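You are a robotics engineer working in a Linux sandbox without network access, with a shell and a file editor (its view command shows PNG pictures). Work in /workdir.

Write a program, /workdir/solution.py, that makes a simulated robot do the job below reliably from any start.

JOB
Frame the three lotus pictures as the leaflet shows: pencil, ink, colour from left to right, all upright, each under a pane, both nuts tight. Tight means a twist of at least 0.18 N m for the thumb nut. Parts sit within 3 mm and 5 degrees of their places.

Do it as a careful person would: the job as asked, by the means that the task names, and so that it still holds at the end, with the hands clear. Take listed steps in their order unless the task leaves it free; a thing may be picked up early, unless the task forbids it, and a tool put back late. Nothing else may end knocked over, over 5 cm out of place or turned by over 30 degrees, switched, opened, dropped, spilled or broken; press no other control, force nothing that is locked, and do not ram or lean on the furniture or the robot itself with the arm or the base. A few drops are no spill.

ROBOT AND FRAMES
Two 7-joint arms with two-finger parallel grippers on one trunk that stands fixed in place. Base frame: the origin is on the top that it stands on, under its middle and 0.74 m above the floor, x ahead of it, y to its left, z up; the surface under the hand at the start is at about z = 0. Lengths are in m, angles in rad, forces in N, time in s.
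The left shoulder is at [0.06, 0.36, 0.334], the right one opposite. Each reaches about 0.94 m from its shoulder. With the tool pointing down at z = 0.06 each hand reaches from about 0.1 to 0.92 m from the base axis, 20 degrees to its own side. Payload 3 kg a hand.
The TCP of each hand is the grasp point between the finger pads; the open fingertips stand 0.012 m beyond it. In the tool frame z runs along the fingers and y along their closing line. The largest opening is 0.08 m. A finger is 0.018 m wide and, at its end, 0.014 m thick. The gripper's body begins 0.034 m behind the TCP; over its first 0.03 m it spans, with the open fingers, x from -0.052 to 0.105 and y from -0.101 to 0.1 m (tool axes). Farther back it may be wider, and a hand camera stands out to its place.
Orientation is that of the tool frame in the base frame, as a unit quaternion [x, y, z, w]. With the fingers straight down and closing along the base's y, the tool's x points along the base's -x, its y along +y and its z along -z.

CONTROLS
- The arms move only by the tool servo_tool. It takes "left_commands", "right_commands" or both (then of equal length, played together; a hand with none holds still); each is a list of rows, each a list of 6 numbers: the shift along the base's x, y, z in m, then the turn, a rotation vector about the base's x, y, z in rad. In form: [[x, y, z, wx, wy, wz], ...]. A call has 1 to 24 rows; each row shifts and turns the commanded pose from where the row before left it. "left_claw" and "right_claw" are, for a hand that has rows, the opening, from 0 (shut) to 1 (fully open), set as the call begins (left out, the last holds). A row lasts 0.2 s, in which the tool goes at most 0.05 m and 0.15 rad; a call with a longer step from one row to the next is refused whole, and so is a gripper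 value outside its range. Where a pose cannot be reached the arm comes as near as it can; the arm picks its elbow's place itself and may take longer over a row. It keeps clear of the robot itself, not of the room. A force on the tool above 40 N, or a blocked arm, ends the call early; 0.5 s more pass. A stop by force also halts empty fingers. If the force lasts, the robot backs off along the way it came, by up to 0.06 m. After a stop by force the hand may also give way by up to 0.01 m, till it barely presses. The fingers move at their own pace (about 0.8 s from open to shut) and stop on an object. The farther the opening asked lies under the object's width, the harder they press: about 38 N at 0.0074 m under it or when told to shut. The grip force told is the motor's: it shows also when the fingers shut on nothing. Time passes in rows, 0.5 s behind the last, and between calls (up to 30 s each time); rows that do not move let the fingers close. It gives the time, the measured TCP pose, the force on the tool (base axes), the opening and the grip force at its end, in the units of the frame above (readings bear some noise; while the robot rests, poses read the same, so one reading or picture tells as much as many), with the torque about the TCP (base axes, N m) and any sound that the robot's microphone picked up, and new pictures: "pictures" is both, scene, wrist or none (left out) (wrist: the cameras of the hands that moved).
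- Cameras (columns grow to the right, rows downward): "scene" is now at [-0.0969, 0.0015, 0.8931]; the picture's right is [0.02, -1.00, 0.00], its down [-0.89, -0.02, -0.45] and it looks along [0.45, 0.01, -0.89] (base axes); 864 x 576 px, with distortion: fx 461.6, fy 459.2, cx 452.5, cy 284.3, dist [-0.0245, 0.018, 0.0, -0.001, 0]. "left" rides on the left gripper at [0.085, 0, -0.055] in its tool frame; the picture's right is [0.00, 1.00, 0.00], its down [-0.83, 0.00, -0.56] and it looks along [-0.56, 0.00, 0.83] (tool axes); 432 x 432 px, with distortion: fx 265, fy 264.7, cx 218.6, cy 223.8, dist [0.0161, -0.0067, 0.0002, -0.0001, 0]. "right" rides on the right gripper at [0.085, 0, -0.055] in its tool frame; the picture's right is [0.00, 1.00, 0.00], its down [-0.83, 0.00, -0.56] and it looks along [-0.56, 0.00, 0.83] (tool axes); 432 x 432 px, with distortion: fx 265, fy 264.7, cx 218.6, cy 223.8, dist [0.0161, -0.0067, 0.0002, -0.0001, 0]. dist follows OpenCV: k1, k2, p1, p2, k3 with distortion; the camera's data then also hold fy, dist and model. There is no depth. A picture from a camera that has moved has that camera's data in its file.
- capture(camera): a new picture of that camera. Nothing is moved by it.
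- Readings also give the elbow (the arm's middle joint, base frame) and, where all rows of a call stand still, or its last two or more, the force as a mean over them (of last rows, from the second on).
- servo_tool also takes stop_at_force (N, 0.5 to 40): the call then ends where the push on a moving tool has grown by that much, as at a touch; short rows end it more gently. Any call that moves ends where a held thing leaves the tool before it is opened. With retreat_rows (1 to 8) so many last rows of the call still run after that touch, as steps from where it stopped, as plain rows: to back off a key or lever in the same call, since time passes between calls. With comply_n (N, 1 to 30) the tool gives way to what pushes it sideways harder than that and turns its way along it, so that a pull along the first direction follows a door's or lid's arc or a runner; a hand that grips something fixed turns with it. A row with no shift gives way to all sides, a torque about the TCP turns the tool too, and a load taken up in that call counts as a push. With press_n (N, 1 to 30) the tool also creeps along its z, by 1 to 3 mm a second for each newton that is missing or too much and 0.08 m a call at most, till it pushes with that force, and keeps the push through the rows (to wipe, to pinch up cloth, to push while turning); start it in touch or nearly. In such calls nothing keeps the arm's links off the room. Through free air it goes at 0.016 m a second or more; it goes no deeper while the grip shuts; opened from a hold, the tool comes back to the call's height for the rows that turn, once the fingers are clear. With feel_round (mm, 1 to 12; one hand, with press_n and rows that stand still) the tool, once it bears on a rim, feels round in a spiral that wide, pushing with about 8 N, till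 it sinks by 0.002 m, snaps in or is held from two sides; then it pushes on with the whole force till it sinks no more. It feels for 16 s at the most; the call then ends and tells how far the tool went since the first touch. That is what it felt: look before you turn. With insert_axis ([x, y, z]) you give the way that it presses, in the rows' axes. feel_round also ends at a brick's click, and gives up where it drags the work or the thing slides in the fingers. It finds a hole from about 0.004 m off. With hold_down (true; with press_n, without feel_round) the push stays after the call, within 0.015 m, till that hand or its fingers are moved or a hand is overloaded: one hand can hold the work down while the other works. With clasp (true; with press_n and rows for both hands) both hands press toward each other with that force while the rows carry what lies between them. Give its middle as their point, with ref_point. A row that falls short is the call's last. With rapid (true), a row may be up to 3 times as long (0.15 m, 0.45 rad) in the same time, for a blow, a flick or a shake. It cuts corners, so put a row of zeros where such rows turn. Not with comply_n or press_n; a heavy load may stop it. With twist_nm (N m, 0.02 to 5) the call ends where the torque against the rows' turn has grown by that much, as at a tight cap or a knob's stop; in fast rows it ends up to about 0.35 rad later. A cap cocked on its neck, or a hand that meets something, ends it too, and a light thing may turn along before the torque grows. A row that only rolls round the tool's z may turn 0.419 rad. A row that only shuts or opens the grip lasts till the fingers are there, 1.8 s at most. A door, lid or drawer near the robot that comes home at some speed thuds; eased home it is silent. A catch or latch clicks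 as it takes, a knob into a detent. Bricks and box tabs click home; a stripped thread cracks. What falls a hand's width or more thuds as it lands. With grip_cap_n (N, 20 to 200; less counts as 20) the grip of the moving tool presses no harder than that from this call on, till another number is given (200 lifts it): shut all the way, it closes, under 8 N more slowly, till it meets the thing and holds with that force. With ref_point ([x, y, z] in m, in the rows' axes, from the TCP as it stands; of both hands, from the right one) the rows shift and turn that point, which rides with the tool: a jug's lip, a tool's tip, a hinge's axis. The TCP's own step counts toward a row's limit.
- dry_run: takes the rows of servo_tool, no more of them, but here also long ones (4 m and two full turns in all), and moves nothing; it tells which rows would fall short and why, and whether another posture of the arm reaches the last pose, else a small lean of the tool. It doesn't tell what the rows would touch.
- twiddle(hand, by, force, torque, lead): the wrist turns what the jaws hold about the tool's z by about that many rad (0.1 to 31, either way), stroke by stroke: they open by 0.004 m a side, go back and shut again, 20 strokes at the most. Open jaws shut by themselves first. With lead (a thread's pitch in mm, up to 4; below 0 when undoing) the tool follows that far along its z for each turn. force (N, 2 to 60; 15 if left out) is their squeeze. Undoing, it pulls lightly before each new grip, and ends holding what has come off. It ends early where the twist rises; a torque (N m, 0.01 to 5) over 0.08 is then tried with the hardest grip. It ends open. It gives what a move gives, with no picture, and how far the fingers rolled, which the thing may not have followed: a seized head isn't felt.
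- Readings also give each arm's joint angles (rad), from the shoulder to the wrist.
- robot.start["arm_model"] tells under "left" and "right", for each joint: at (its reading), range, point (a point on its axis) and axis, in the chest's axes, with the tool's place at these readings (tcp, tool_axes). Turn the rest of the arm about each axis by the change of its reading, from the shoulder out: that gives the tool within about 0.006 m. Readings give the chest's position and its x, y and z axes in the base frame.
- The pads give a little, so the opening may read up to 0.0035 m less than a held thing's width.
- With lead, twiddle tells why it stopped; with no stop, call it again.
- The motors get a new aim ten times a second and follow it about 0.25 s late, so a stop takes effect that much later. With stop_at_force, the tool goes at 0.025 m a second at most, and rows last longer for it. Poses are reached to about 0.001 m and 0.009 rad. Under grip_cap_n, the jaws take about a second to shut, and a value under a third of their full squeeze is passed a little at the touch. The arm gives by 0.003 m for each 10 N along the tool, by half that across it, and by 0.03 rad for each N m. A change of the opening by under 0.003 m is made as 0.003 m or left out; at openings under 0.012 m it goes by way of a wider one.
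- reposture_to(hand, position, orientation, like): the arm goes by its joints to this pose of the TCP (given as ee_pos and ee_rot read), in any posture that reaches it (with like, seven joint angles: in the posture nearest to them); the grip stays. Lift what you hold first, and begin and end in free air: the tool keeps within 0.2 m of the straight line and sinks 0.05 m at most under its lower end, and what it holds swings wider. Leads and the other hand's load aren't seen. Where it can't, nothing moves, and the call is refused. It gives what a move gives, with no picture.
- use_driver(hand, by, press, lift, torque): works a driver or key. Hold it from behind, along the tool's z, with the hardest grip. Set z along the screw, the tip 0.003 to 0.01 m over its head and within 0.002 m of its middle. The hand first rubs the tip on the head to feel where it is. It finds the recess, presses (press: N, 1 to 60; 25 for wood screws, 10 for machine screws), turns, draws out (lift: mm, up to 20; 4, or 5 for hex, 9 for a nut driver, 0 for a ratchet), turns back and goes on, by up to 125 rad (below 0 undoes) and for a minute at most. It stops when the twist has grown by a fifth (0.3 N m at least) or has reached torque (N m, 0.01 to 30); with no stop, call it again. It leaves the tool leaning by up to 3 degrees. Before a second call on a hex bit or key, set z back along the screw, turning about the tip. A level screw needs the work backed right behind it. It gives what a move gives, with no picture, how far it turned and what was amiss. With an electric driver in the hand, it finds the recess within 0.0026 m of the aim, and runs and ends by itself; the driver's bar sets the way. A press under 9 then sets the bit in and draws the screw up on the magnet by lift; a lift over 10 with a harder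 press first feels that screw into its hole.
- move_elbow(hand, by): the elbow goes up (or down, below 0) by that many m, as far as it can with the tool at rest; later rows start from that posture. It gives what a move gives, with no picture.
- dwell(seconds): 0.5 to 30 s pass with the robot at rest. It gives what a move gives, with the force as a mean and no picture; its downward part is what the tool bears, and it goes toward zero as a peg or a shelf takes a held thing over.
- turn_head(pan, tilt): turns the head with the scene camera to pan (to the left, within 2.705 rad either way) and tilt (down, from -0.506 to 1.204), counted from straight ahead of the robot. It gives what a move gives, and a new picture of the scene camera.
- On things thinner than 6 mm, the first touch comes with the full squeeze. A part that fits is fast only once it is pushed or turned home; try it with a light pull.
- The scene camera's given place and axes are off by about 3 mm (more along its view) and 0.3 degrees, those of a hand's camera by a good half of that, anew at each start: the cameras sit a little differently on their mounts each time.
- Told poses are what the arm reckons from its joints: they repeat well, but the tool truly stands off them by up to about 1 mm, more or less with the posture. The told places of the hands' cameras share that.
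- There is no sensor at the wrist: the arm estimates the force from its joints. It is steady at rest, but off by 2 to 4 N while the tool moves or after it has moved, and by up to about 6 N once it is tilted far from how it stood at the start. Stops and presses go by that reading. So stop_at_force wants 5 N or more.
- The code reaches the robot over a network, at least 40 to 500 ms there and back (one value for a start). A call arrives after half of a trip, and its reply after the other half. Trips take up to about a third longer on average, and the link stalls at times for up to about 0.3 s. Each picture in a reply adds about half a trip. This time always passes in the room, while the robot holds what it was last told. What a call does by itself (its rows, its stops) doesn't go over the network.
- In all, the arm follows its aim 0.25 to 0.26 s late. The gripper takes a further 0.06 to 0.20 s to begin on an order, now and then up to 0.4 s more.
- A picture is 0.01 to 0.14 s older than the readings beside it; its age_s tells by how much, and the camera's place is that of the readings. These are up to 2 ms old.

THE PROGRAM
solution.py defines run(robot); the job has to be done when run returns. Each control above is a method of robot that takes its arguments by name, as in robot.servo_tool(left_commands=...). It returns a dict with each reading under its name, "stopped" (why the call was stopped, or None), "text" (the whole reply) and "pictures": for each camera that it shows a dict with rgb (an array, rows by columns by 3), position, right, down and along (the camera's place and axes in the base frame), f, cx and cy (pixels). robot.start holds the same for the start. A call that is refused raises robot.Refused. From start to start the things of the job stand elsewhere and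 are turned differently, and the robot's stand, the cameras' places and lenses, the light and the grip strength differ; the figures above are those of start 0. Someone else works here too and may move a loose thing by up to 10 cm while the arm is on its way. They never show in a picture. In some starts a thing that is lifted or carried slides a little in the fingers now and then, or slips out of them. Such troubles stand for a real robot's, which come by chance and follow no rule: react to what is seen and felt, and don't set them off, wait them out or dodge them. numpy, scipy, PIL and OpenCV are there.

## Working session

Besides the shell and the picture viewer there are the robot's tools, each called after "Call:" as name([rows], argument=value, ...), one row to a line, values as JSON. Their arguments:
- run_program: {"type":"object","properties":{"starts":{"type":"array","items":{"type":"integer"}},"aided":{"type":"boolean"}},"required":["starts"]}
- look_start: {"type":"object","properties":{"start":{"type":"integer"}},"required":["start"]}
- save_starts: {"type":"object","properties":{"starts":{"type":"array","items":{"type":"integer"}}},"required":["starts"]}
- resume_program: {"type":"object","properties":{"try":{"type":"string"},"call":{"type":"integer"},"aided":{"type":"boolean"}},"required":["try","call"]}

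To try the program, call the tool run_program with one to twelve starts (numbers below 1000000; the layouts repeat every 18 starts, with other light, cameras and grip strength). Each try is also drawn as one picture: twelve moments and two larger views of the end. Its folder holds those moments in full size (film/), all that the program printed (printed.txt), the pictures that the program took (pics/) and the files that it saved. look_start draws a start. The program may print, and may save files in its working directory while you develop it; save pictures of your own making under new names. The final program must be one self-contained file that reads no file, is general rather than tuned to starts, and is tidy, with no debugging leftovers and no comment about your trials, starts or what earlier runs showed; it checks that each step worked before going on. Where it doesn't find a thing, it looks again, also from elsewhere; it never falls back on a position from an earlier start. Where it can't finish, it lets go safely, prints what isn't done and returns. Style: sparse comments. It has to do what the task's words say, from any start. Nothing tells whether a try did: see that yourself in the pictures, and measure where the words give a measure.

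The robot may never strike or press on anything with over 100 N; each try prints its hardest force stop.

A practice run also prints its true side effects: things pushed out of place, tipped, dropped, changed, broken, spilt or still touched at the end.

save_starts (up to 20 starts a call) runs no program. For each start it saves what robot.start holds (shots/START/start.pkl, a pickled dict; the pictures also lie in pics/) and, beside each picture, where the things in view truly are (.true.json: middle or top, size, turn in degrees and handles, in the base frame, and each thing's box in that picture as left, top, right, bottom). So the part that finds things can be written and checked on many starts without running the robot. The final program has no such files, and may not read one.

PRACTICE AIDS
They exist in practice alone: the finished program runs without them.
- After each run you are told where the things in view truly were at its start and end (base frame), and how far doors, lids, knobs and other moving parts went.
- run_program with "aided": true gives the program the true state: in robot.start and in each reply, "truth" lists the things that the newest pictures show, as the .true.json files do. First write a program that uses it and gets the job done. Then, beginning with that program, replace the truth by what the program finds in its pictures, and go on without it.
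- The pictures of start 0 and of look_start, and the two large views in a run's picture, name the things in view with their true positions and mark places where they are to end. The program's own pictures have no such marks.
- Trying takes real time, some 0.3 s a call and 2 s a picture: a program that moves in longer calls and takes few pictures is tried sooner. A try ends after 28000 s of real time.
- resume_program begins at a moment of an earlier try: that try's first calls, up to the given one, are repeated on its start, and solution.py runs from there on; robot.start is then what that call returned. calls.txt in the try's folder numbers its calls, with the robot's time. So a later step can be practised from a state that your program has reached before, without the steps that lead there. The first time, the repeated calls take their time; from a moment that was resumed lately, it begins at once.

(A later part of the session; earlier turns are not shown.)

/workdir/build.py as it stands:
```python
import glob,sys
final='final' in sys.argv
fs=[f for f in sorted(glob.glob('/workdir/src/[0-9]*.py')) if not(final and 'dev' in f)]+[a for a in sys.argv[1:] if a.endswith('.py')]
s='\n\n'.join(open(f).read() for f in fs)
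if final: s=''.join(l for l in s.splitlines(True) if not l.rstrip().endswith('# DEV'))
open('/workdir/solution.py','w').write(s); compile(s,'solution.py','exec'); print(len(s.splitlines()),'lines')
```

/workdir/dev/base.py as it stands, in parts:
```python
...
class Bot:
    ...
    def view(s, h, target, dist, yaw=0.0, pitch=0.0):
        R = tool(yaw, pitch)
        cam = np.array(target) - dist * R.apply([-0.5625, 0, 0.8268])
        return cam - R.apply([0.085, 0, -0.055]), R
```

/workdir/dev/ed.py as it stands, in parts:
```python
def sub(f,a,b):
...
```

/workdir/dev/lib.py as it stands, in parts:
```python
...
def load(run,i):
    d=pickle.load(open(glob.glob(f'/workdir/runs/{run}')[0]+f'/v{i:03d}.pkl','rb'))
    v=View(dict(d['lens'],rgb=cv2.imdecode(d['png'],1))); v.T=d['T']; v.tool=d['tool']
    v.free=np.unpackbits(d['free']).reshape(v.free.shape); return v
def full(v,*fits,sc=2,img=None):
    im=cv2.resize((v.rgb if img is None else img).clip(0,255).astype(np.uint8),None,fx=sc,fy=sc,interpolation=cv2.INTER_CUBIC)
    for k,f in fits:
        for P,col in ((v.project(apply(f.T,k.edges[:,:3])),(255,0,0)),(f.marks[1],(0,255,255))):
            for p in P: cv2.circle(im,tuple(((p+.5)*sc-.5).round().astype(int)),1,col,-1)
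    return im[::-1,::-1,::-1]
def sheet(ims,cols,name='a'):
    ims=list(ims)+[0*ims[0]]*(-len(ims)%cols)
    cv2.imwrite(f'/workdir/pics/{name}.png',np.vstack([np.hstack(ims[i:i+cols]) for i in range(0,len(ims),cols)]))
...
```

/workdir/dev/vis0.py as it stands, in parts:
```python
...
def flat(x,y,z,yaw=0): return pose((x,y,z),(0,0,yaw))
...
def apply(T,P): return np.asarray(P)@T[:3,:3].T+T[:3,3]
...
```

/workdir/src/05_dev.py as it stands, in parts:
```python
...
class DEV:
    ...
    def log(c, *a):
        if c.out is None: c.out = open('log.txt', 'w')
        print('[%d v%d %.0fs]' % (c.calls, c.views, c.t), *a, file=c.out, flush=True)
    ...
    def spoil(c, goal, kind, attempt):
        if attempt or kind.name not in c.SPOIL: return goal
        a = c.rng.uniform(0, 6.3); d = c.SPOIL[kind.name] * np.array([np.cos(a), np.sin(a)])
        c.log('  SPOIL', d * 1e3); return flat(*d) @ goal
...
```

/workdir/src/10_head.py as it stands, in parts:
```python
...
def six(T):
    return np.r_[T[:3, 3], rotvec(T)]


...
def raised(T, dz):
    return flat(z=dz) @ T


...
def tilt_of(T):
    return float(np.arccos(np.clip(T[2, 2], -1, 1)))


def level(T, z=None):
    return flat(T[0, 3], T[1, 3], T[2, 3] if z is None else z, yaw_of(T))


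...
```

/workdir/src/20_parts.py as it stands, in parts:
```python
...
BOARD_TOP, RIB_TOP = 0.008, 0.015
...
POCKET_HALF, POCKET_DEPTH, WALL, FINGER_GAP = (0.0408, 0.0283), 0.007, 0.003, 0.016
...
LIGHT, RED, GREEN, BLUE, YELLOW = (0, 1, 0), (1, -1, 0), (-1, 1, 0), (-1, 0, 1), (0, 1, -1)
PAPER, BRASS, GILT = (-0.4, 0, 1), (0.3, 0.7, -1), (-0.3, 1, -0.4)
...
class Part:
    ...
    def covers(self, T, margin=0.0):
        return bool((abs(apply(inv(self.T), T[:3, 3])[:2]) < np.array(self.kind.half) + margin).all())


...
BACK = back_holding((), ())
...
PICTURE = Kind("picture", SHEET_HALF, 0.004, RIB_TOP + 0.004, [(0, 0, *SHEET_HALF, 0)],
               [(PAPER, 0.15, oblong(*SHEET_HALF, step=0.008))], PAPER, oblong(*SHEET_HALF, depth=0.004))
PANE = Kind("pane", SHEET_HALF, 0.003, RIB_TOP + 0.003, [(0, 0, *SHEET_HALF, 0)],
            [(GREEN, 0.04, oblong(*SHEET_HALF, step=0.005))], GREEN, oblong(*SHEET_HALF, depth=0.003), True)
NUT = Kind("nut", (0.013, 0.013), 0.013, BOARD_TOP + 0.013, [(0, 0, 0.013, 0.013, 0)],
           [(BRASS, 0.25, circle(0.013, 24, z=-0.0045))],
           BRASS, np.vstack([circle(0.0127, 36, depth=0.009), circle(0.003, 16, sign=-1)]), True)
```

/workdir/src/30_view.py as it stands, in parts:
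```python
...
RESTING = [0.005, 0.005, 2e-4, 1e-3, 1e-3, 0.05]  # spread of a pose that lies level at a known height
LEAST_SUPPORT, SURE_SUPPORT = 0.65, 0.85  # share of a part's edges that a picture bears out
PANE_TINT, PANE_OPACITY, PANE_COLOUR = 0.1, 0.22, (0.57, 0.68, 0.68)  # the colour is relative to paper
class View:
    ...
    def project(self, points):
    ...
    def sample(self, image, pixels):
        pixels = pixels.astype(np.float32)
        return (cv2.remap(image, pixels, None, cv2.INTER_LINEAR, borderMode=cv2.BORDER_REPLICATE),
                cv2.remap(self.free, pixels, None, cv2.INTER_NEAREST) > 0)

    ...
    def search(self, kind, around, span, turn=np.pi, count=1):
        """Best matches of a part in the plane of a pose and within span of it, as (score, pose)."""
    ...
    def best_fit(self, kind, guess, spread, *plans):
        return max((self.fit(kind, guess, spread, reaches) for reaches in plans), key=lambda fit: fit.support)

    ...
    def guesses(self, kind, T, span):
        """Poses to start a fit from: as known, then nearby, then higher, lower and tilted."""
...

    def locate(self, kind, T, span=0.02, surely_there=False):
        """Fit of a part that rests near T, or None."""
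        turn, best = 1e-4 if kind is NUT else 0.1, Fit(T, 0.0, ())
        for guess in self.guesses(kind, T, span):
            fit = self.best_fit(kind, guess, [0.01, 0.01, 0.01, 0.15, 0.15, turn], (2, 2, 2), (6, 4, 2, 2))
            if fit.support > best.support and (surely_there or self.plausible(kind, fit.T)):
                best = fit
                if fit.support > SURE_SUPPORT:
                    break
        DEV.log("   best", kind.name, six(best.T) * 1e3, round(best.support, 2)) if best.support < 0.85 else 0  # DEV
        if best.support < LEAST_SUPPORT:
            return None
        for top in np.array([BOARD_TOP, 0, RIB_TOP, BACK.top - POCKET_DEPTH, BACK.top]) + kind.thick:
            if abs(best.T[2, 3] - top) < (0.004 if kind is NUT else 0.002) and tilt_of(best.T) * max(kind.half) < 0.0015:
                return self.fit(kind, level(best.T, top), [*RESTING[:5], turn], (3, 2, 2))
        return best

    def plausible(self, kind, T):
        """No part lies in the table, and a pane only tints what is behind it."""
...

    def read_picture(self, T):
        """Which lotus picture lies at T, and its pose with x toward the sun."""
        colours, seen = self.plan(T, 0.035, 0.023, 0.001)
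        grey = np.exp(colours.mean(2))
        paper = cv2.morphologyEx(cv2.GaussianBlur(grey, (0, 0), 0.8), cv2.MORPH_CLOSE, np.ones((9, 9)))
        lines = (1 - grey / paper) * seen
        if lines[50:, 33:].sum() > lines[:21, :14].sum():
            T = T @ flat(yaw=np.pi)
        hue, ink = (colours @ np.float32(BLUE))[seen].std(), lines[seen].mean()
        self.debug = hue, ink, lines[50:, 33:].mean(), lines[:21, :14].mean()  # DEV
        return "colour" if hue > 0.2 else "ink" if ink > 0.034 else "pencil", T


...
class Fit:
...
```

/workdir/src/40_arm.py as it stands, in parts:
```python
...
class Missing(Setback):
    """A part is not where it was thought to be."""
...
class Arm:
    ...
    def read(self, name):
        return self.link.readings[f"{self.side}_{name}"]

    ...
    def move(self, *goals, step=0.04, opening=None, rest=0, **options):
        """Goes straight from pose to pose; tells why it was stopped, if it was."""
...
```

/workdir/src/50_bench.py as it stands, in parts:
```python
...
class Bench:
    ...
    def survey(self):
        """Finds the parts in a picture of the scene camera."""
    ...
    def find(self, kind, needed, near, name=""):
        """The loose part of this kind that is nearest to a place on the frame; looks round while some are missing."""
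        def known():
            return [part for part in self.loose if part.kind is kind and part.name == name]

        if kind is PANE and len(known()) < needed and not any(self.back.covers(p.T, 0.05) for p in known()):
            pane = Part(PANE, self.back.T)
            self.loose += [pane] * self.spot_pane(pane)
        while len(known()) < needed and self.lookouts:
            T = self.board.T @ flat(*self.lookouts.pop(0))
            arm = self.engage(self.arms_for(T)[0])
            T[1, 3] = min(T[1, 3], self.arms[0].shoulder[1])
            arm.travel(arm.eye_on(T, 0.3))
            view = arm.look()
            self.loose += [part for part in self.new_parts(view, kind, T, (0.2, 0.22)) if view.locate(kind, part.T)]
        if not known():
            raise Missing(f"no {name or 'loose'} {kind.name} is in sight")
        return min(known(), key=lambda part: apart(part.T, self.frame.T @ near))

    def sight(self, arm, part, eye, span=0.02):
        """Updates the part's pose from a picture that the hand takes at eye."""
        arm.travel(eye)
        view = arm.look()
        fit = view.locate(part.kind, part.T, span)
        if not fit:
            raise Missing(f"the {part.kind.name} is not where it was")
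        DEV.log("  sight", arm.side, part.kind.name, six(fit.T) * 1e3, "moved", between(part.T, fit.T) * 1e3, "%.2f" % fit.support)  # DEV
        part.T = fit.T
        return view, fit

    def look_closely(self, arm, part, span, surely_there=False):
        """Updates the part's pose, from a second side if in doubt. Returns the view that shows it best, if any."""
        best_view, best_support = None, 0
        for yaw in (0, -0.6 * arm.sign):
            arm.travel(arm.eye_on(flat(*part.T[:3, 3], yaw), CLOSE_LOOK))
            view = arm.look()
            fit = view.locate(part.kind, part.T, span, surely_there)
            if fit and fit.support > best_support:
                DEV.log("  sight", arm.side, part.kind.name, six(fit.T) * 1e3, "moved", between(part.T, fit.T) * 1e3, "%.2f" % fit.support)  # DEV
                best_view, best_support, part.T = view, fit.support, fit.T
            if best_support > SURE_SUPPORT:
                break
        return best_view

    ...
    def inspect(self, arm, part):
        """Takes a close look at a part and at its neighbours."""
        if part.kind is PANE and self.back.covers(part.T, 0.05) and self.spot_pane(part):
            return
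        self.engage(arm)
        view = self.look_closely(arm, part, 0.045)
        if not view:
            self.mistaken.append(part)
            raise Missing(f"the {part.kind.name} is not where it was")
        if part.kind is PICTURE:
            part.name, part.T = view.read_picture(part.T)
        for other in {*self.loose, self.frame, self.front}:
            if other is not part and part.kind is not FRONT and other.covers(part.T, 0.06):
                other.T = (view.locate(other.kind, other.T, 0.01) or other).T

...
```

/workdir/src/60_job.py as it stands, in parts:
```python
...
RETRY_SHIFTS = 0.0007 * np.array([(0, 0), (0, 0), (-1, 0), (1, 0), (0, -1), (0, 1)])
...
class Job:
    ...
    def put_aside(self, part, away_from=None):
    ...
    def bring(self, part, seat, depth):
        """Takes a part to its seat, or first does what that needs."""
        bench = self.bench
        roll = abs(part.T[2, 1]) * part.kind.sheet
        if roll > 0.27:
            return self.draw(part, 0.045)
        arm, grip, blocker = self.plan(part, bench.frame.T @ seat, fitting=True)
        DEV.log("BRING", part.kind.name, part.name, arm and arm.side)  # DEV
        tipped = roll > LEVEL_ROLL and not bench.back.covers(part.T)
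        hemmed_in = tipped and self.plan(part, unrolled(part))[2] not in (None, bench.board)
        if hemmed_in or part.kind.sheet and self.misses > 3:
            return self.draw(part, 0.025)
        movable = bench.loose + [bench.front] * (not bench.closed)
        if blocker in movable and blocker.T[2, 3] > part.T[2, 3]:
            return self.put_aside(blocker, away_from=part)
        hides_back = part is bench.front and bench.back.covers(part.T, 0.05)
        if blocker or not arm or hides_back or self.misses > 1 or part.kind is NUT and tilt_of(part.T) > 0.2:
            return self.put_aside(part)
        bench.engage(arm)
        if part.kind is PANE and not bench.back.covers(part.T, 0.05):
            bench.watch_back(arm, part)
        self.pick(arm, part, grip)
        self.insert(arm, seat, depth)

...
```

```bash
cd /workdir && cat > dev/phantom.py <<'E'
from lib import *
import re,os
DEV.log=lambda *a:None
seen={}
for d in sorted(glob.glob('/workdir/runs/0*_start*')):
    s=int(re.search(r'start(\d+)',d).group(1))
    if os.path.exists(d+'/v001.pkl') and os.path.exists(d+'/log.txt') and ' v1 ' in open(d+'/log.txt').read(): 
        L=[l for l in open(d+'/log.txt') if ' v1 ' in l and 'found' in l]
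        if len(L)>5: seen[s]=(d,L)
rows={}
for s,(d,L) in sorted(seen.items()):
    try: v=load(os.path.basename(d),1)
    except Exception as e: continue
    for l in L:
        m=re.search(r'found (\w+) ([\d.]+) \((-?\d+) (-?\d+) (-?\d+)\)',l)
        if not m or m.group(1)=='nut': continue
        T=flat(int(m.group(3))/1e3+5e-4,int(m.group(4))/1e3,PICTURE.top,np.radians(int(m.group(5))))
        sc,T=v.search(PICTURE,T,(0.004,0.004),0.1)[0]
        name,T=v.read_picture(T); v.read_picture(T)
        steps=np.array([-0.006,-0.0045,-0.003,0.003,0.0045,0.006])[:,None,None]
        k=PICTURE
        values,free=v.sample(v.log,v.project(apply(T,k.edges[:,:3]+steps*k.edges[:,6:9])))
        c=np.median((values[:3].mean(0)-values[3:].mean(0))[free.all(0)],0)
        rows.setdefault(m.group(1),[]).append([s,sc,*v.debug,*c,c@GREEN,c@PAPER])
np.set_printoptions(precision=3)
for k,r in rows.items():
    r=np.array(r); print(k,len(r)); print(np.percentile(r,[0,5,50,95,100],axis=0))
print(np.array([r for r in rows['pencil'] if r[1]<0.85]))
E
cd dev && python phantom.py
```

```text
ink 45
[[ 0.     0.703  0.005  0.04   0.001  0.033  0.113  0.123  0.22   0.011  0.175]
 [ 2.2    0.72   0.008  0.044  0.002  0.034  0.5    0.61   0.752  0.095  0.551]
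 [24.     0.961  0.013  0.064  0.004  0.057  0.591  0.7    0.861  0.111  0.624]
 [44.8    0.973  0.035  0.082  0.009  0.077  0.668  0.78   0.938  0.128  0.673]
 [49.     0.975  0.071  0.088  0.038  0.088  0.689  0.816  0.97   0.134  0.695]]
colour 47
[[ 0.     0.95   0.499  0.03   0.001  0.022 -0.146  0.195  0.612  0.201  0.55 ]
 [ 2.3    0.954  0.507  0.034  0.002  0.026  0.094  0.385  0.628  0.24   0.566]
 [24.     0.965  0.552  0.051  0.005  0.034  0.164  0.443  0.694  0.288  0.629]
 [44.7    0.973  0.61   0.062  0.01   0.051  0.217  0.5    0.756  0.33   0.709]
 [49.     0.976  0.631  0.068  0.012  0.055  0.221  0.563  0.817  0.344  0.73 ]]
pencil 49
[[ 0.     0.714  0.004  0.012  0.002  0.007 -0.023  0.092  0.157  0.093  0.167]
 [ 2.4    0.953  0.004  0.013  0.002  0.008  0.552  0.662  0.803  0.1    0.578]
 [25.     0.965  0.007  0.018  0.005  0.015  0.629  0.745  0.901  0.118  0.654]
 [44.6    0.973  0.012  0.024  0.011  0.026  0.684  0.812  0.971  0.131  0.695]
 [49.     0.976  0.023  0.026  0.016  0.037  0.715  0.817  1.     0.139  0.724]]
pane 136
[[ 0.     0.055  0.014  0.011  0.005  0.012 -0.139 -0.061 -0.046  0.05   0.008]
 [ 2.     0.113  0.015  0.014  0.011  0.021 -0.131 -0.053 -0.034  0.067  0.014]
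 [24.     0.328  0.02   0.02   0.019  0.037 -0.105 -0.018  0.013  0.09   0.058]
 [45.     0.589  0.028  0.029  0.032  0.053 -0.05   0.046  0.107  0.11   0.131]
 [49.     0.74   0.037  0.032  0.042  0.069  0.065  0.174  0.238  0.123  0.213]]
[[35.     0.714  0.023  0.018  0.013  0.037 -0.023  0.092  0.157  0.115  0.167]
 [40.     0.731  0.018  0.013  0.016  0.025  0.071  0.179  0.247  0.108  0.219]]
```

```bash
cd /workdir/dev && cat > t.py <<'E'
from lib import *
ims=[]
for i in (48,50):
    v=load('041_start40',i)
    f=v.best_fit(PANE,flat(0.2485,-0.247,0.018),[0.01, 0.01, 0.01, 0.15, 0.15, .1],(2,2,2),(6,4,2,2))
    print(six(f.T)*1e3,f.support,v.plausible(PANE,f.T))
    k=PANE;T=f.T
    steps = np.array([-0.006, -0.0045, -0.003, 0.003, 0.0045, 0.006])[:, None, None]
    values, free = v.sample(v.log, v.project(apply(T, k.edges[:, :3] + steps * k.edges[:, 6:9])))
    c = (values[:3].mean(0) - values[3:].mean(0))[free.all(0)]
    print(c@GREEN); print(c@LIGHT)
    ims.append(full(v,(PANE,f),sc=1))
sheet(ims,2)
E
python t.py
```

```text
[ 248.61 -247.06   17.81    4.17   15.04   -4.8 ] 1.0 True
[0.1  0.11 0.11 0.1  0.11 0.11 0.11 0.11 0.1  0.11 0.12 0.11 0.11 0.14 0.12 0.14 0.14 0.12 0.14 0.13 0.13 0.14 0.13 0.13 0.12 0.13 0.12 0.12 0.11 0.12 0.11 0.11 0.12 0.11 0.11 0.12 0.1  0.11 0.12
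 0.12 0.11 0.11 0.1  0.1 ]
[0.05 0.03 0.01 0.01 0.01 0.01 0.03 0.05 0.05 0.08 0.09 0.06 0.1  0.19 0.15 0.18 0.2  0.16 0.2  0.14 0.15 0.2  0.16 0.12 0.08 0.06 0.04 0.04 0.05 0.07 0.1  0.08 0.11 0.06 0.08 0.11 0.1  0.11 0.14
 0.11 0.07 0.02 0.02 0.05]
[ 248.61 -246.99   17.8    -1.12   -1.3    -3.64] 1.0 False
[0.14 0.16 0.16 0.15 0.16 0.15 0.15 0.16 0.16 0.1  0.11 0.1  0.11 0.13 0.14 0.14 0.13 0.12 0.14 0.12 0.15 0.15 0.13 0.13 0.13 0.13 0.13 0.14 0.13 0.12 0.12 0.11 0.11 0.13 0.11 0.12 0.12 0.11 0.1
 0.12 0.11 0.11 0.11 0.11]
[0.27 0.3  0.31 0.34 0.33 0.29 0.29 0.33 0.33 0.09 0.08 0.06 0.1  0.19 0.22 0.2  0.17 0.16 0.21 0.15 0.18 0.2  0.18 0.13 0.09 0.07 0.06 0.07 0.07 0.1  0.15 0.1  0.06 0.09 0.08 0.14 0.13 0.13 0.12
 0.14 0.07 0.05 0.03 0.08]
```

View /workdir/pics/a.png

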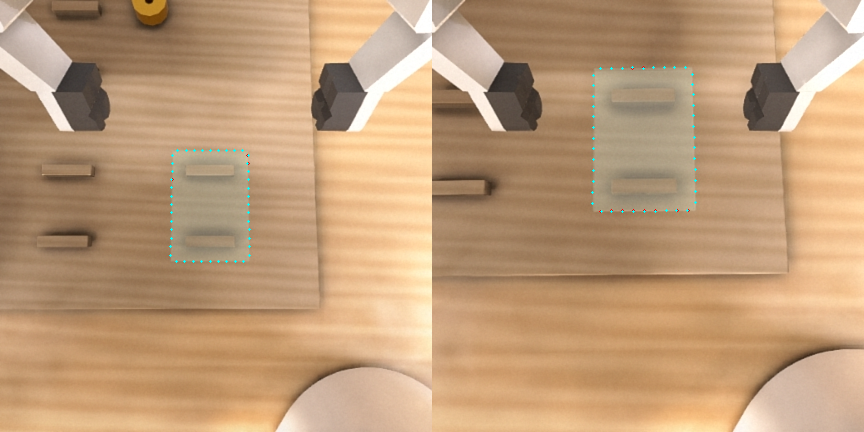

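```bash
cd /workdir && rm -rf src_old6 && cp -r src src_old6 && cd dev && cat > t.py <<'E'
from ed import sub
sub('view', ('    def locate(self', '    def read_picture'), '''    def locate(self, part, board, span=0.02, surely_there=False):
        """Fit of a part that rests near its known pose, or None."""
        kind, best = part.kind, Fit(part.T, 0.0, ())
        turn = 1e-4 if kind is NUT else 0.1
        for guess in self.guesses(kind, part.T, span):
            fit = self.best_fit(kind, guess, [0.01, 0.01, 0.01, 0.15, 0.15, turn], (2, 2, 2), (6, 4, 2, 2))
            if fit.support > best.support and (surely_there or self.plausible(kind, fit.T)):
                best = fit
                if fit.support > SURE_SUPPORT:
                    break
        DEV.log("   best", kind.name, six(best.T) * 1e3, round(best.support, 2)) if best.support < 0.85 else 0  # DEV
        if best.support < LEAST_SUPPORT:
            return None
        floor = BOARD_TOP * board.covers(best.T)
        underside, is_level = max(best.T[2, 3] - kind.thick, floor), tilt_of(best.T) * max(kind.half) < 0.0015
        for ground in (floor, RIB_TOP, BACK.top - POCKET_DEPTH, BACK.top):
            if is_level and abs(underside - ground) < (0.004 if kind is NUT else 0.002):
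                return self.fit(kind, level(best.T, ground + kind.thick), [*RESTING[:5], turn], (3, 2, 2))
        return best

    def plausible(self, kind, T):
        """No part lies in the table, and a pane, unlike a picture, only tints what is behind it."""
        if kind.sheet:
            steps = np.array([-0.006, -0.0045, -0.003, 0.003, 0.0045, 0.006])[:, None, None]
            values, free = self.sample(self.log, self.project(apply(T, kind.edges[:, :3] + steps * kind.edges[:, 6:9])))
            contrast = (values[:3].mean(0) - values[3:].mean(0))[free.all(0)]
            tinted = (abs(contrast @ GREEN - PANE_TINT) < 0.065) & (abs(contrast @ LIGHT) < 0.25)
            share = tinted.sum() / max(len(tinted), 1)
            if share <= 0.8 if kind is PANE else share > 0.5:
                return False
        return T[2, 3] > kind.thick - 0.005

''')
sub('bench', 'if view.locate(kind, part.T)]', 'if view.locate(part, self.board)]')
sub('bench', 'fit = view.locate(part.kind, part.T, span)', 'fit = view.locate(part, self.board, span, surely_there=part.kind is PANE)')
sub('bench', 'fit = view.locate(part.kind, part.T, span, surely_there)', 'fit = view.locate(part, self.board, span, surely_there)')
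sub('bench', 'view.locate(other.kind, other.T, 0.01)', 'view.locate(other, self.board, 0.01)')
sub('job', '''tilt_of(part.T) > 0.2:
            return self.put_aside(part)''', '''tilt_of(part.T) > 0.2:
            return self.put_aside(part, away_from=part if part.kind is NUT else None)''')
E
python t.py; cat ed.py; sed -n '/def locate/,/def read_picture/p' ../src/30_view.py | tail -5
```

```text
def sub(f,a,b):
    f='/workdir/src/'+{'dev':'05_dev','head':'10_head','parts':'20_parts','view':'30_view','arm':'40_arm','bench':'50_bench','job':'60_job'}[f]+'.py'
    s=open(f).read()
    if isinstance(a,tuple):
        assert s.count(a[0])==1,(f,a,s.count(a[0])); i=s.index(a[0]); j=s.index(a[1],i) if a[1] else len(s); s=s[:i]+b+s[j:]
    else:
        assert s.count(a)==1,(f,a,s.count(a)); s=s.replace(a,b)
    open(f,'w').write(s)
            if share <= 0.8 if kind is PANE else share > 0.5:
                return False
        return T[2, 3] > kind.thick - 0.005

    def read_picture(self, T):
```

```bash
cd /workdir && python build.py && for d in runs/0[2-4]*_start*; do grep -q DROPPED $d/log.txt 2>/dev/null && continue; n=$(grep -c "not where" $d/log.txt 2>/dev/null); [ "$n" != 0 ] && echo $d $(grep "not where" $d/log.txt | sed 's/SETBACK//; s/is not where it was//' | head -3); done 2>/dev/null | cut -c1-160; ls runs | wc -l
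```

```text
1376 lines
runs/020_start0 [338 v47 628s] the frame [362 v51 678s] the frame [386 v55 729s] the frame
runs/020_start1 [344 v47 503s] the frame [389 v53 579s] the frame [410 v57 613s] the frame
runs/020_start3 [428 v51 799s] the frame
runs/020_start5 [375 v46 729s] the frame [432 v52 842s] the frame [492 v58 962s] the frame
runs/021_start7 [435 v58 936s] the nut
runs/024_start14
runs/025_start14
runs/026_start14
runs/027_start14
runs/028_start14
runs/030_start14
runs/031_start14
runs/032_start14
runs/033_start23 [397 v48 572s] the nut
runs/033_start24 [389 v54 819s] the nut
runs/033_start29 [358 v46 641s] the nut
runs/034_start29
runs/035_start29
runs/036_start29
runs/037_start29
runs/041_start40 [279 v41 404s] the pane [345 v50 491s] the pane [370 v55 520s] the pane
98
```

```bash
cd /workdir && sed -n '340,362p' runs/041_start49/calls.txt | cut -c1-120; cat build.py; cat dev/x_drop.py; ls dev
```

```text
340 509.9 s servo_tool
341 510.7 s servo_tool
342 512.3 s servo_tool
343 513.1 s servo_tool
344 514.8 s servo_tool
345 515.6 s servo_tool
346 517.2 s servo_tool
347 523.0 s servo_tool
348 524.4 s servo_tool
349 526.5 s servo_tool
350 527.7 s servo_tool
351 528.7 s servo_tool
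352 529.9 s reposture_to
353 531.8 s servo_tool
354 531.9 s capture
355 532.9 s servo_tool
356 535.3 s reposture_to
357 537.5 s servo_tool
358 537.6 s capture
359 538.5 s servo_tool
360 539.6 s reposture_to
361 541.0 s servo_tool
362 541.1 s capture
import glob,sys
final='final' in sys.argv
fs=[f for f in sorted(glob.glob('/workdir/src/[0-9]*.py')) if not(final and 'dev' in f)]+[a for a in sys.argv[1:] if a.endswith('.py')]
s='\n\n'.join(open(f).read() for f in fs)
if final: s=''.join(l for l in s.splitlines(True) if not l.rstrip().endswith('# DEV'))
open('/workdir/solution.py','w').write(s); compile(s,'solution.py','exec'); print(len(s.splitlines()),'lines')
DEV.DROP = {'picture': 1, 'pane': 1}; DEV.ROWS = (5, 20); DEV.EACH = 2; DEV.MOST = 12
class Job(Job):
    def steps_left(self): return super().steps_left()[:-4]
ba.py
base.py
e1.py
ed.py
ev.sh
geo.py
kin.py
lg.sh
lib.py
mont.py
nuts.sh
phantom.py
show.py
solution_dev_033.py
t.py
t1.py
t2.py
t3.py
t4.py
t5.py
t_fit.py
t_nut.py
t_scene.py
vis0.py
whips.py
x_drop.py
x_elbow.py
x_nut.py
x_spoil.py
x_zone.py
```

```bash
cd /workdir && cat > dev/moves.py <<'E'
import glob,re,sys
import numpy as np
for d in sorted(glob.glob('/workdir/runs/%s*_start*'%(sys.argv[1] if len(sys.argv)>1 else '0'))):
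    try: L=open(d+'/log.txt').read()
    except: continue
    if 'DROPPED' in L or ' v1 ' not in L: continue
    fell=-99
    for l in L.splitlines():
        m=re.match(r'\[(\d+)',l)
        if m and 'slipped' in l: fell=int(m.group(1))
        m=re.match(r'\[(\d+).*sight \w+ (\w+) \[(.*?)\] moved \[(.*?)\]',l)
        if m:
            v=np.array(m.group(4).split(),float)
            if np.hypot(*v[:2])>9 and int(m.group(1))-fell>60: print(d[14:],m.group(1),m.group(2),v[:3].round())
E
python dev/moves.py | head -50
```

```text
012_start0 7 back [ 7. -7.  1.]
012_start0 158 pane [-15.   1. -20.]
012_start1 295 pane [-16.  -2. -15.]
012_start6 230 pane [-14.  -1. -20.]
012_start6 245 pane [-13.  -1. -18.]
012_start6 248 pane [-5.  8.  4.]
012_start6 260 pane [-12.   0. -20.]
012_start6 296 pane [-11.  13. -21.]
012_start6 348 pane [-13.  -2. -19.]
019_start6 420 nut [  6.   8. -12.]
021_start0 522 nut [-5. -9. -6.]
033_start29 373 nut [-14.   1.  36.]
041_start36 13 back [11.  3.  0.]
041_start39 13 back [-11.  -5.  -0.]
041_start41 471 front [-11.  -3.   0.]
041_start45 333 nut [ 3.  9. -8.]
```

```bash
cd /workdir && grep -A1 "twiddle" runs/041_start45/log.txt | cut -c1-420; cat dev/nuts.sh
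```

```text
[378 v53 588s]     twiddle left [242.8  45.1  55.8] F [-1.3, 0.8, -0.4] [-0.25 -0.21  0.09] w 0.0378 
[378 v53 588s]       ['fingers rolled: 10.001', 'strokes: 4']
--
[440 v62 750s]     twiddle left [ 257.7 -217.2   55.8] F [-1.1, -0.6, -1.9] [-0.05 -0.25  0.03] w 0.0378 
[440 v62 750s]       ['fingers rolled: 17.994', 'strokes: 7']
[442 v62 815s]     twiddle left [ 258.4 -216.3   52.6] F [-1.2, 0.4, -1.6] [ 0.03 -0.21  0.08] w 0.0378 
[442 v62 815s]       ['fingers rolled: 17.994', 'strokes: 7']
[444 v62 849s]     twiddle left [ 258.4 -216.5   51.9] F [-0.4, 0.3, 0.4] [ 0.   -0.17  0.1 ] w 0.0374 the twist at the wrist rose to the torque asked for
[444 v62 849s]       ['fingers rolled: 1.902', 'strokes: 4', 'stopped: the twist at the wrist rose to the torque asked for']
--
[468 v66 946s]     twiddle left [243.9  49.   55.7] F [-1.7, -2.0, 0.2] [ 0.05 -0.4   0.13] w 0.0386 
[468 v66 946s]       ['fingers rolled: 17.994', 'strokes: 7']
[470 v66 995s]     twiddle left [246.5  50.6  54.3] F [-1.7, 1.3, -0.9] [-0.16 -0.14  0.25] w 0.0371 the twist at the wrist rose to the torque asked for
[470 v66 995s]       ['fingers rolled: 9.983', 'strokes: 6', 'stopped: the twist at the wrist rose to the torque asked for']
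#!/bin/bash
for r in /workdir/runs/$1*; do echo -n "== $(basename $r)"; grep -h "twiddle\|fingers rolled\|off nut\|seated nut\|STEADY" $r/log.txt | sed "s/  */ /g; s/'stops so far[^']*', //; s/^\[[0-9]* v[0-9]* //; s/ F \[.*//; s/the twist at the wrist rose to the torque asked for/TW/; s/\([0-9]\.[0-9]\)[0-9]\+/\1/g; s/^[0-9]*s\]//; s/fingers rolled: //; s/strokes: /x/; s/stopped: //; s/twiddle \(.\)[a-z]* \[ *[-0-9.]* *[-0-9.]*/\1/; s/off nut [0-9.]* \[ *\([-0-9.]*\).*/off \1/; s/seated nut \[ *[-0-9.]* *[-0-9.]* *\([-0-9.]*\).*/\nseat \1/; s/STEADY.*/HOLD/" | tr -d "[]',\n" | sed 's/seat/\nseat/g'; echo; done
```

```bash
cd /workdir && python build.py final && (python -m pyflakes solution.py; awk 'length>120{print FILENAME":"NR": "length}' solution.py; grep -n "DEV\|debug" solution.py; python - <<'E'
import ast,collections,re
s=open('solution.py').read(); t=ast.parse(s)
words=collections.Counter(re.findall(r'[A-Za-z_]\w*',s))
names=set()
for n in ast.walk(t):
    if isinstance(n,(ast.FunctionDef,ast.ClassDef)): names.add(n.name)
    if isinstance(n,ast.Name) and isinstance(n.ctx,ast.Store): names.add(n.id)
    if isinstance(n,ast.Attribute) and isinstance(n.ctx,ast.Store): names.add(n.attr)
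    if isinstance(n,ast.alias): names.add(n.asname or n.name)
    if isinstance(n,ast.arg): names.add(n.arg)
print([n for n in names if words[n]<2])
for f in ast.walk(t):
    if isinstance(f,ast.FunctionDef):
        st={n.id for n in ast.walk(f) if isinstance(n,ast.Name) and isinstance(n.ctx,ast.Store)}|{a.arg for a in f.args.args}
        ld={n.id for n in ast.walk(f) if isinstance(n,ast.Name) and isinstance(n.ctx,ast.Load)}
        if st-ld-{'_'}: print(f.name,st-ld-{'_'})
E
)
```

```text
1275 lines
solution.py:149: 122
solution.py:464: 122
solution.py:1232: 123
['__call__']
check_hold {'self'}
release {'self'}
insert {'attempt'}
python3.13: No module named pyflakes
```

```bash
cd /workdir/dev && cat > t.py <<'E'
from ed import sub
sub('job','for attempt, shift in enumerate(RETRY_SHIFTS):','for shift in RETRY_SHIFTS:')
sub('job','            goal = DEV.spoil(goal, kind, attempt)  # DEV\n','')
sub('parts','''    return [(a * x, b * y, *rest) for x, y, *rest in blocks for a in {1, np.sign(-x) or 1} for b in {1, np.sign(-y) or 1}]''',
'''    return [(a, b, *rest) for x, y, *rest in blocks for a in {x, -x} for b in {y, -y}]''')
sub('view','''            values, free = self.sample(self.log, self.project(apply(T, kind.edges[:, :3] + steps * kind.edges[:, 6:9])))
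''','''            points = apply(T, kind.edges[:, :3] + steps * kind.edges[:, 6:9])
            values, free = self.sample(self.log, self.project(points))
''')
sub('job','''                + [(f"{name} picture", partial(self.lay_picture, name)) for name in POCKET_Y if name not in bench.pictures]
''','''                + [(f"{name} picture", partial(self.lay_picture, name))
                   for name in POCKET_Y if name not in bench.pictures]
''')
sub('head','from itertools import islice, product','from itertools import cycle, islice, product')
sub('bench','''LOOKOUTS = [''','''HEAD_POSES = [(0.25, 1.15), (-0.25, 1.15), (0, 0.9), (0, 1.2)]  # pan, tilt
LOOKOUTS = [''')
sub('bench','''        self.watch = None

''','''        self.watch, self.head_poses = None, cycle(HEAD_POSES)

''')
sub('bench','''            raise Missing("the board or the frame is not in sight")''','''            pan, tilt = next(self.head_poses)
            self.link("turn_head", pan=pan, tilt=tilt)
            raise Missing("the board or the frame is not in sight")''')
E
python t.py && cd .. && python build.py
```

```text
1380 lines
```

```bash
cd /workdir && cat > dev/x_head.py <<'E'
def run(robot):
    job = Job(robot)
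    for arm in job.arms: arm.move(raised(arm.aim, 0.04))
    for pose_ in [None] + HEAD_POSES:
        if pose_: job.link("turn_head", pan=pose_[0], tilt=pose_[1])
        try:
            job.bench.survey(); b = job.bench
            print(pose_, *[six(p.T)[[0, 1, 5]].round(3) * 1e3 for p in (b.board, b.back, b.front)], ' '.join((p.name or p.kind.name)[:3] for p in b.loose))
        except Setback as e: print(pose_, e)
E
python build.py dev/x_head.py
```

```text
1391 lines
```

Call:
run_program(starts=[40], aided=true)

```text
start 40: the program ran to its end; ended at 25 s after 17 calls; force stops 0; side effects: none; picture: runs/042_start40/film.png
truly, at the start (base frame, m): frame back middle [0.207, 0.066, 0.029], turned 118.0 degrees; pencil picture middle [0.382, 0.287, 0.017], turned -90.0 degrees; acrylic pane middle [0.38, -0.143, 0.017], turned -90.0 degrees; ink picture middle [0.253, 0.393, 0.017], turned -90.0 degrees; acrylic pane middle [0.249, -0.247, 0.017], turned -90.0 degrees; colour picture middle [0.252, 0.288, 0.017], turned -90.0 degrees; acrylic pane middle [0.25, -0.142, 0.017], turned -90.0 degrees; frame front middle [0.416, 0.072, 0.02], turned -90.0 degrees; thumb nut middle [0.36, 0.425, 0.015], turned 107.0 degrees; thumb nut middle [0.404, -0.202, 0.015], turned 153.0 degrees; framing leaflet middle [0.623, 0.098, 0.133], turned -90.0 degrees; framing board middle [0.336, 0.072, 0.008], turned -90.0 degrees
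truly, at the end (base frame, m): frame back middle [0.207, 0.066, 0.029], turned 118.0 degrees; pencil picture middle [0.382, 0.287, 0.017], turned -90.0 degrees; acrylic pane middle [0.38, -0.143, 0.017], turned -90.0 degrees; ink picture middle [0.253, 0.393, 0.017], turned -90.0 degrees; acrylic pane middle [0.249, -0.247, 0.017], turned -90.0 degrees; colour picture middle [0.252, 0.288, 0.017], turned -90.0 degrees; acrylic pane middle [0.25, -0.142, 0.017], turned -90.0 degrees; frame front middle [0.416, 0.072, 0.02], turned -90.0 degrees; thumb nut middle [0.36, 0.425, 0.015], turned 107.0 degrees; thumb nut middle [0.404, -0.202, 0.015], turned 153.0 degrees; framing leaflet middle [0.623, 0.098, 0.133], turned -90.0 degrees
None [344.  74. -19.] [212.  66. 492.] [418.  72.   0.] pen col nut nut pan pan pan
(0.25, 1.15) [346.  72. -19.] [212.  66. 492.] [418.  72. -25.] pen col nut nut pan pan pan
(-0.25, 1.15) [346.  70. -19.] [212.  64. 468.] [418.  70.   0.] col pen ink nut nut pan pan pan
(0, 0.9) [342.  72.  -9.] [212.  66. 492.] [418.  72. -25.] pen col ink nut nut pan pan pan
(0, 1.2) [346.  72. -19.] [212.  64. 492.] [420.  72. -25.] col pen nut nut pan pan pan
```

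```bash
cd /workdir && python build.py
```

```text
1380 lines
```

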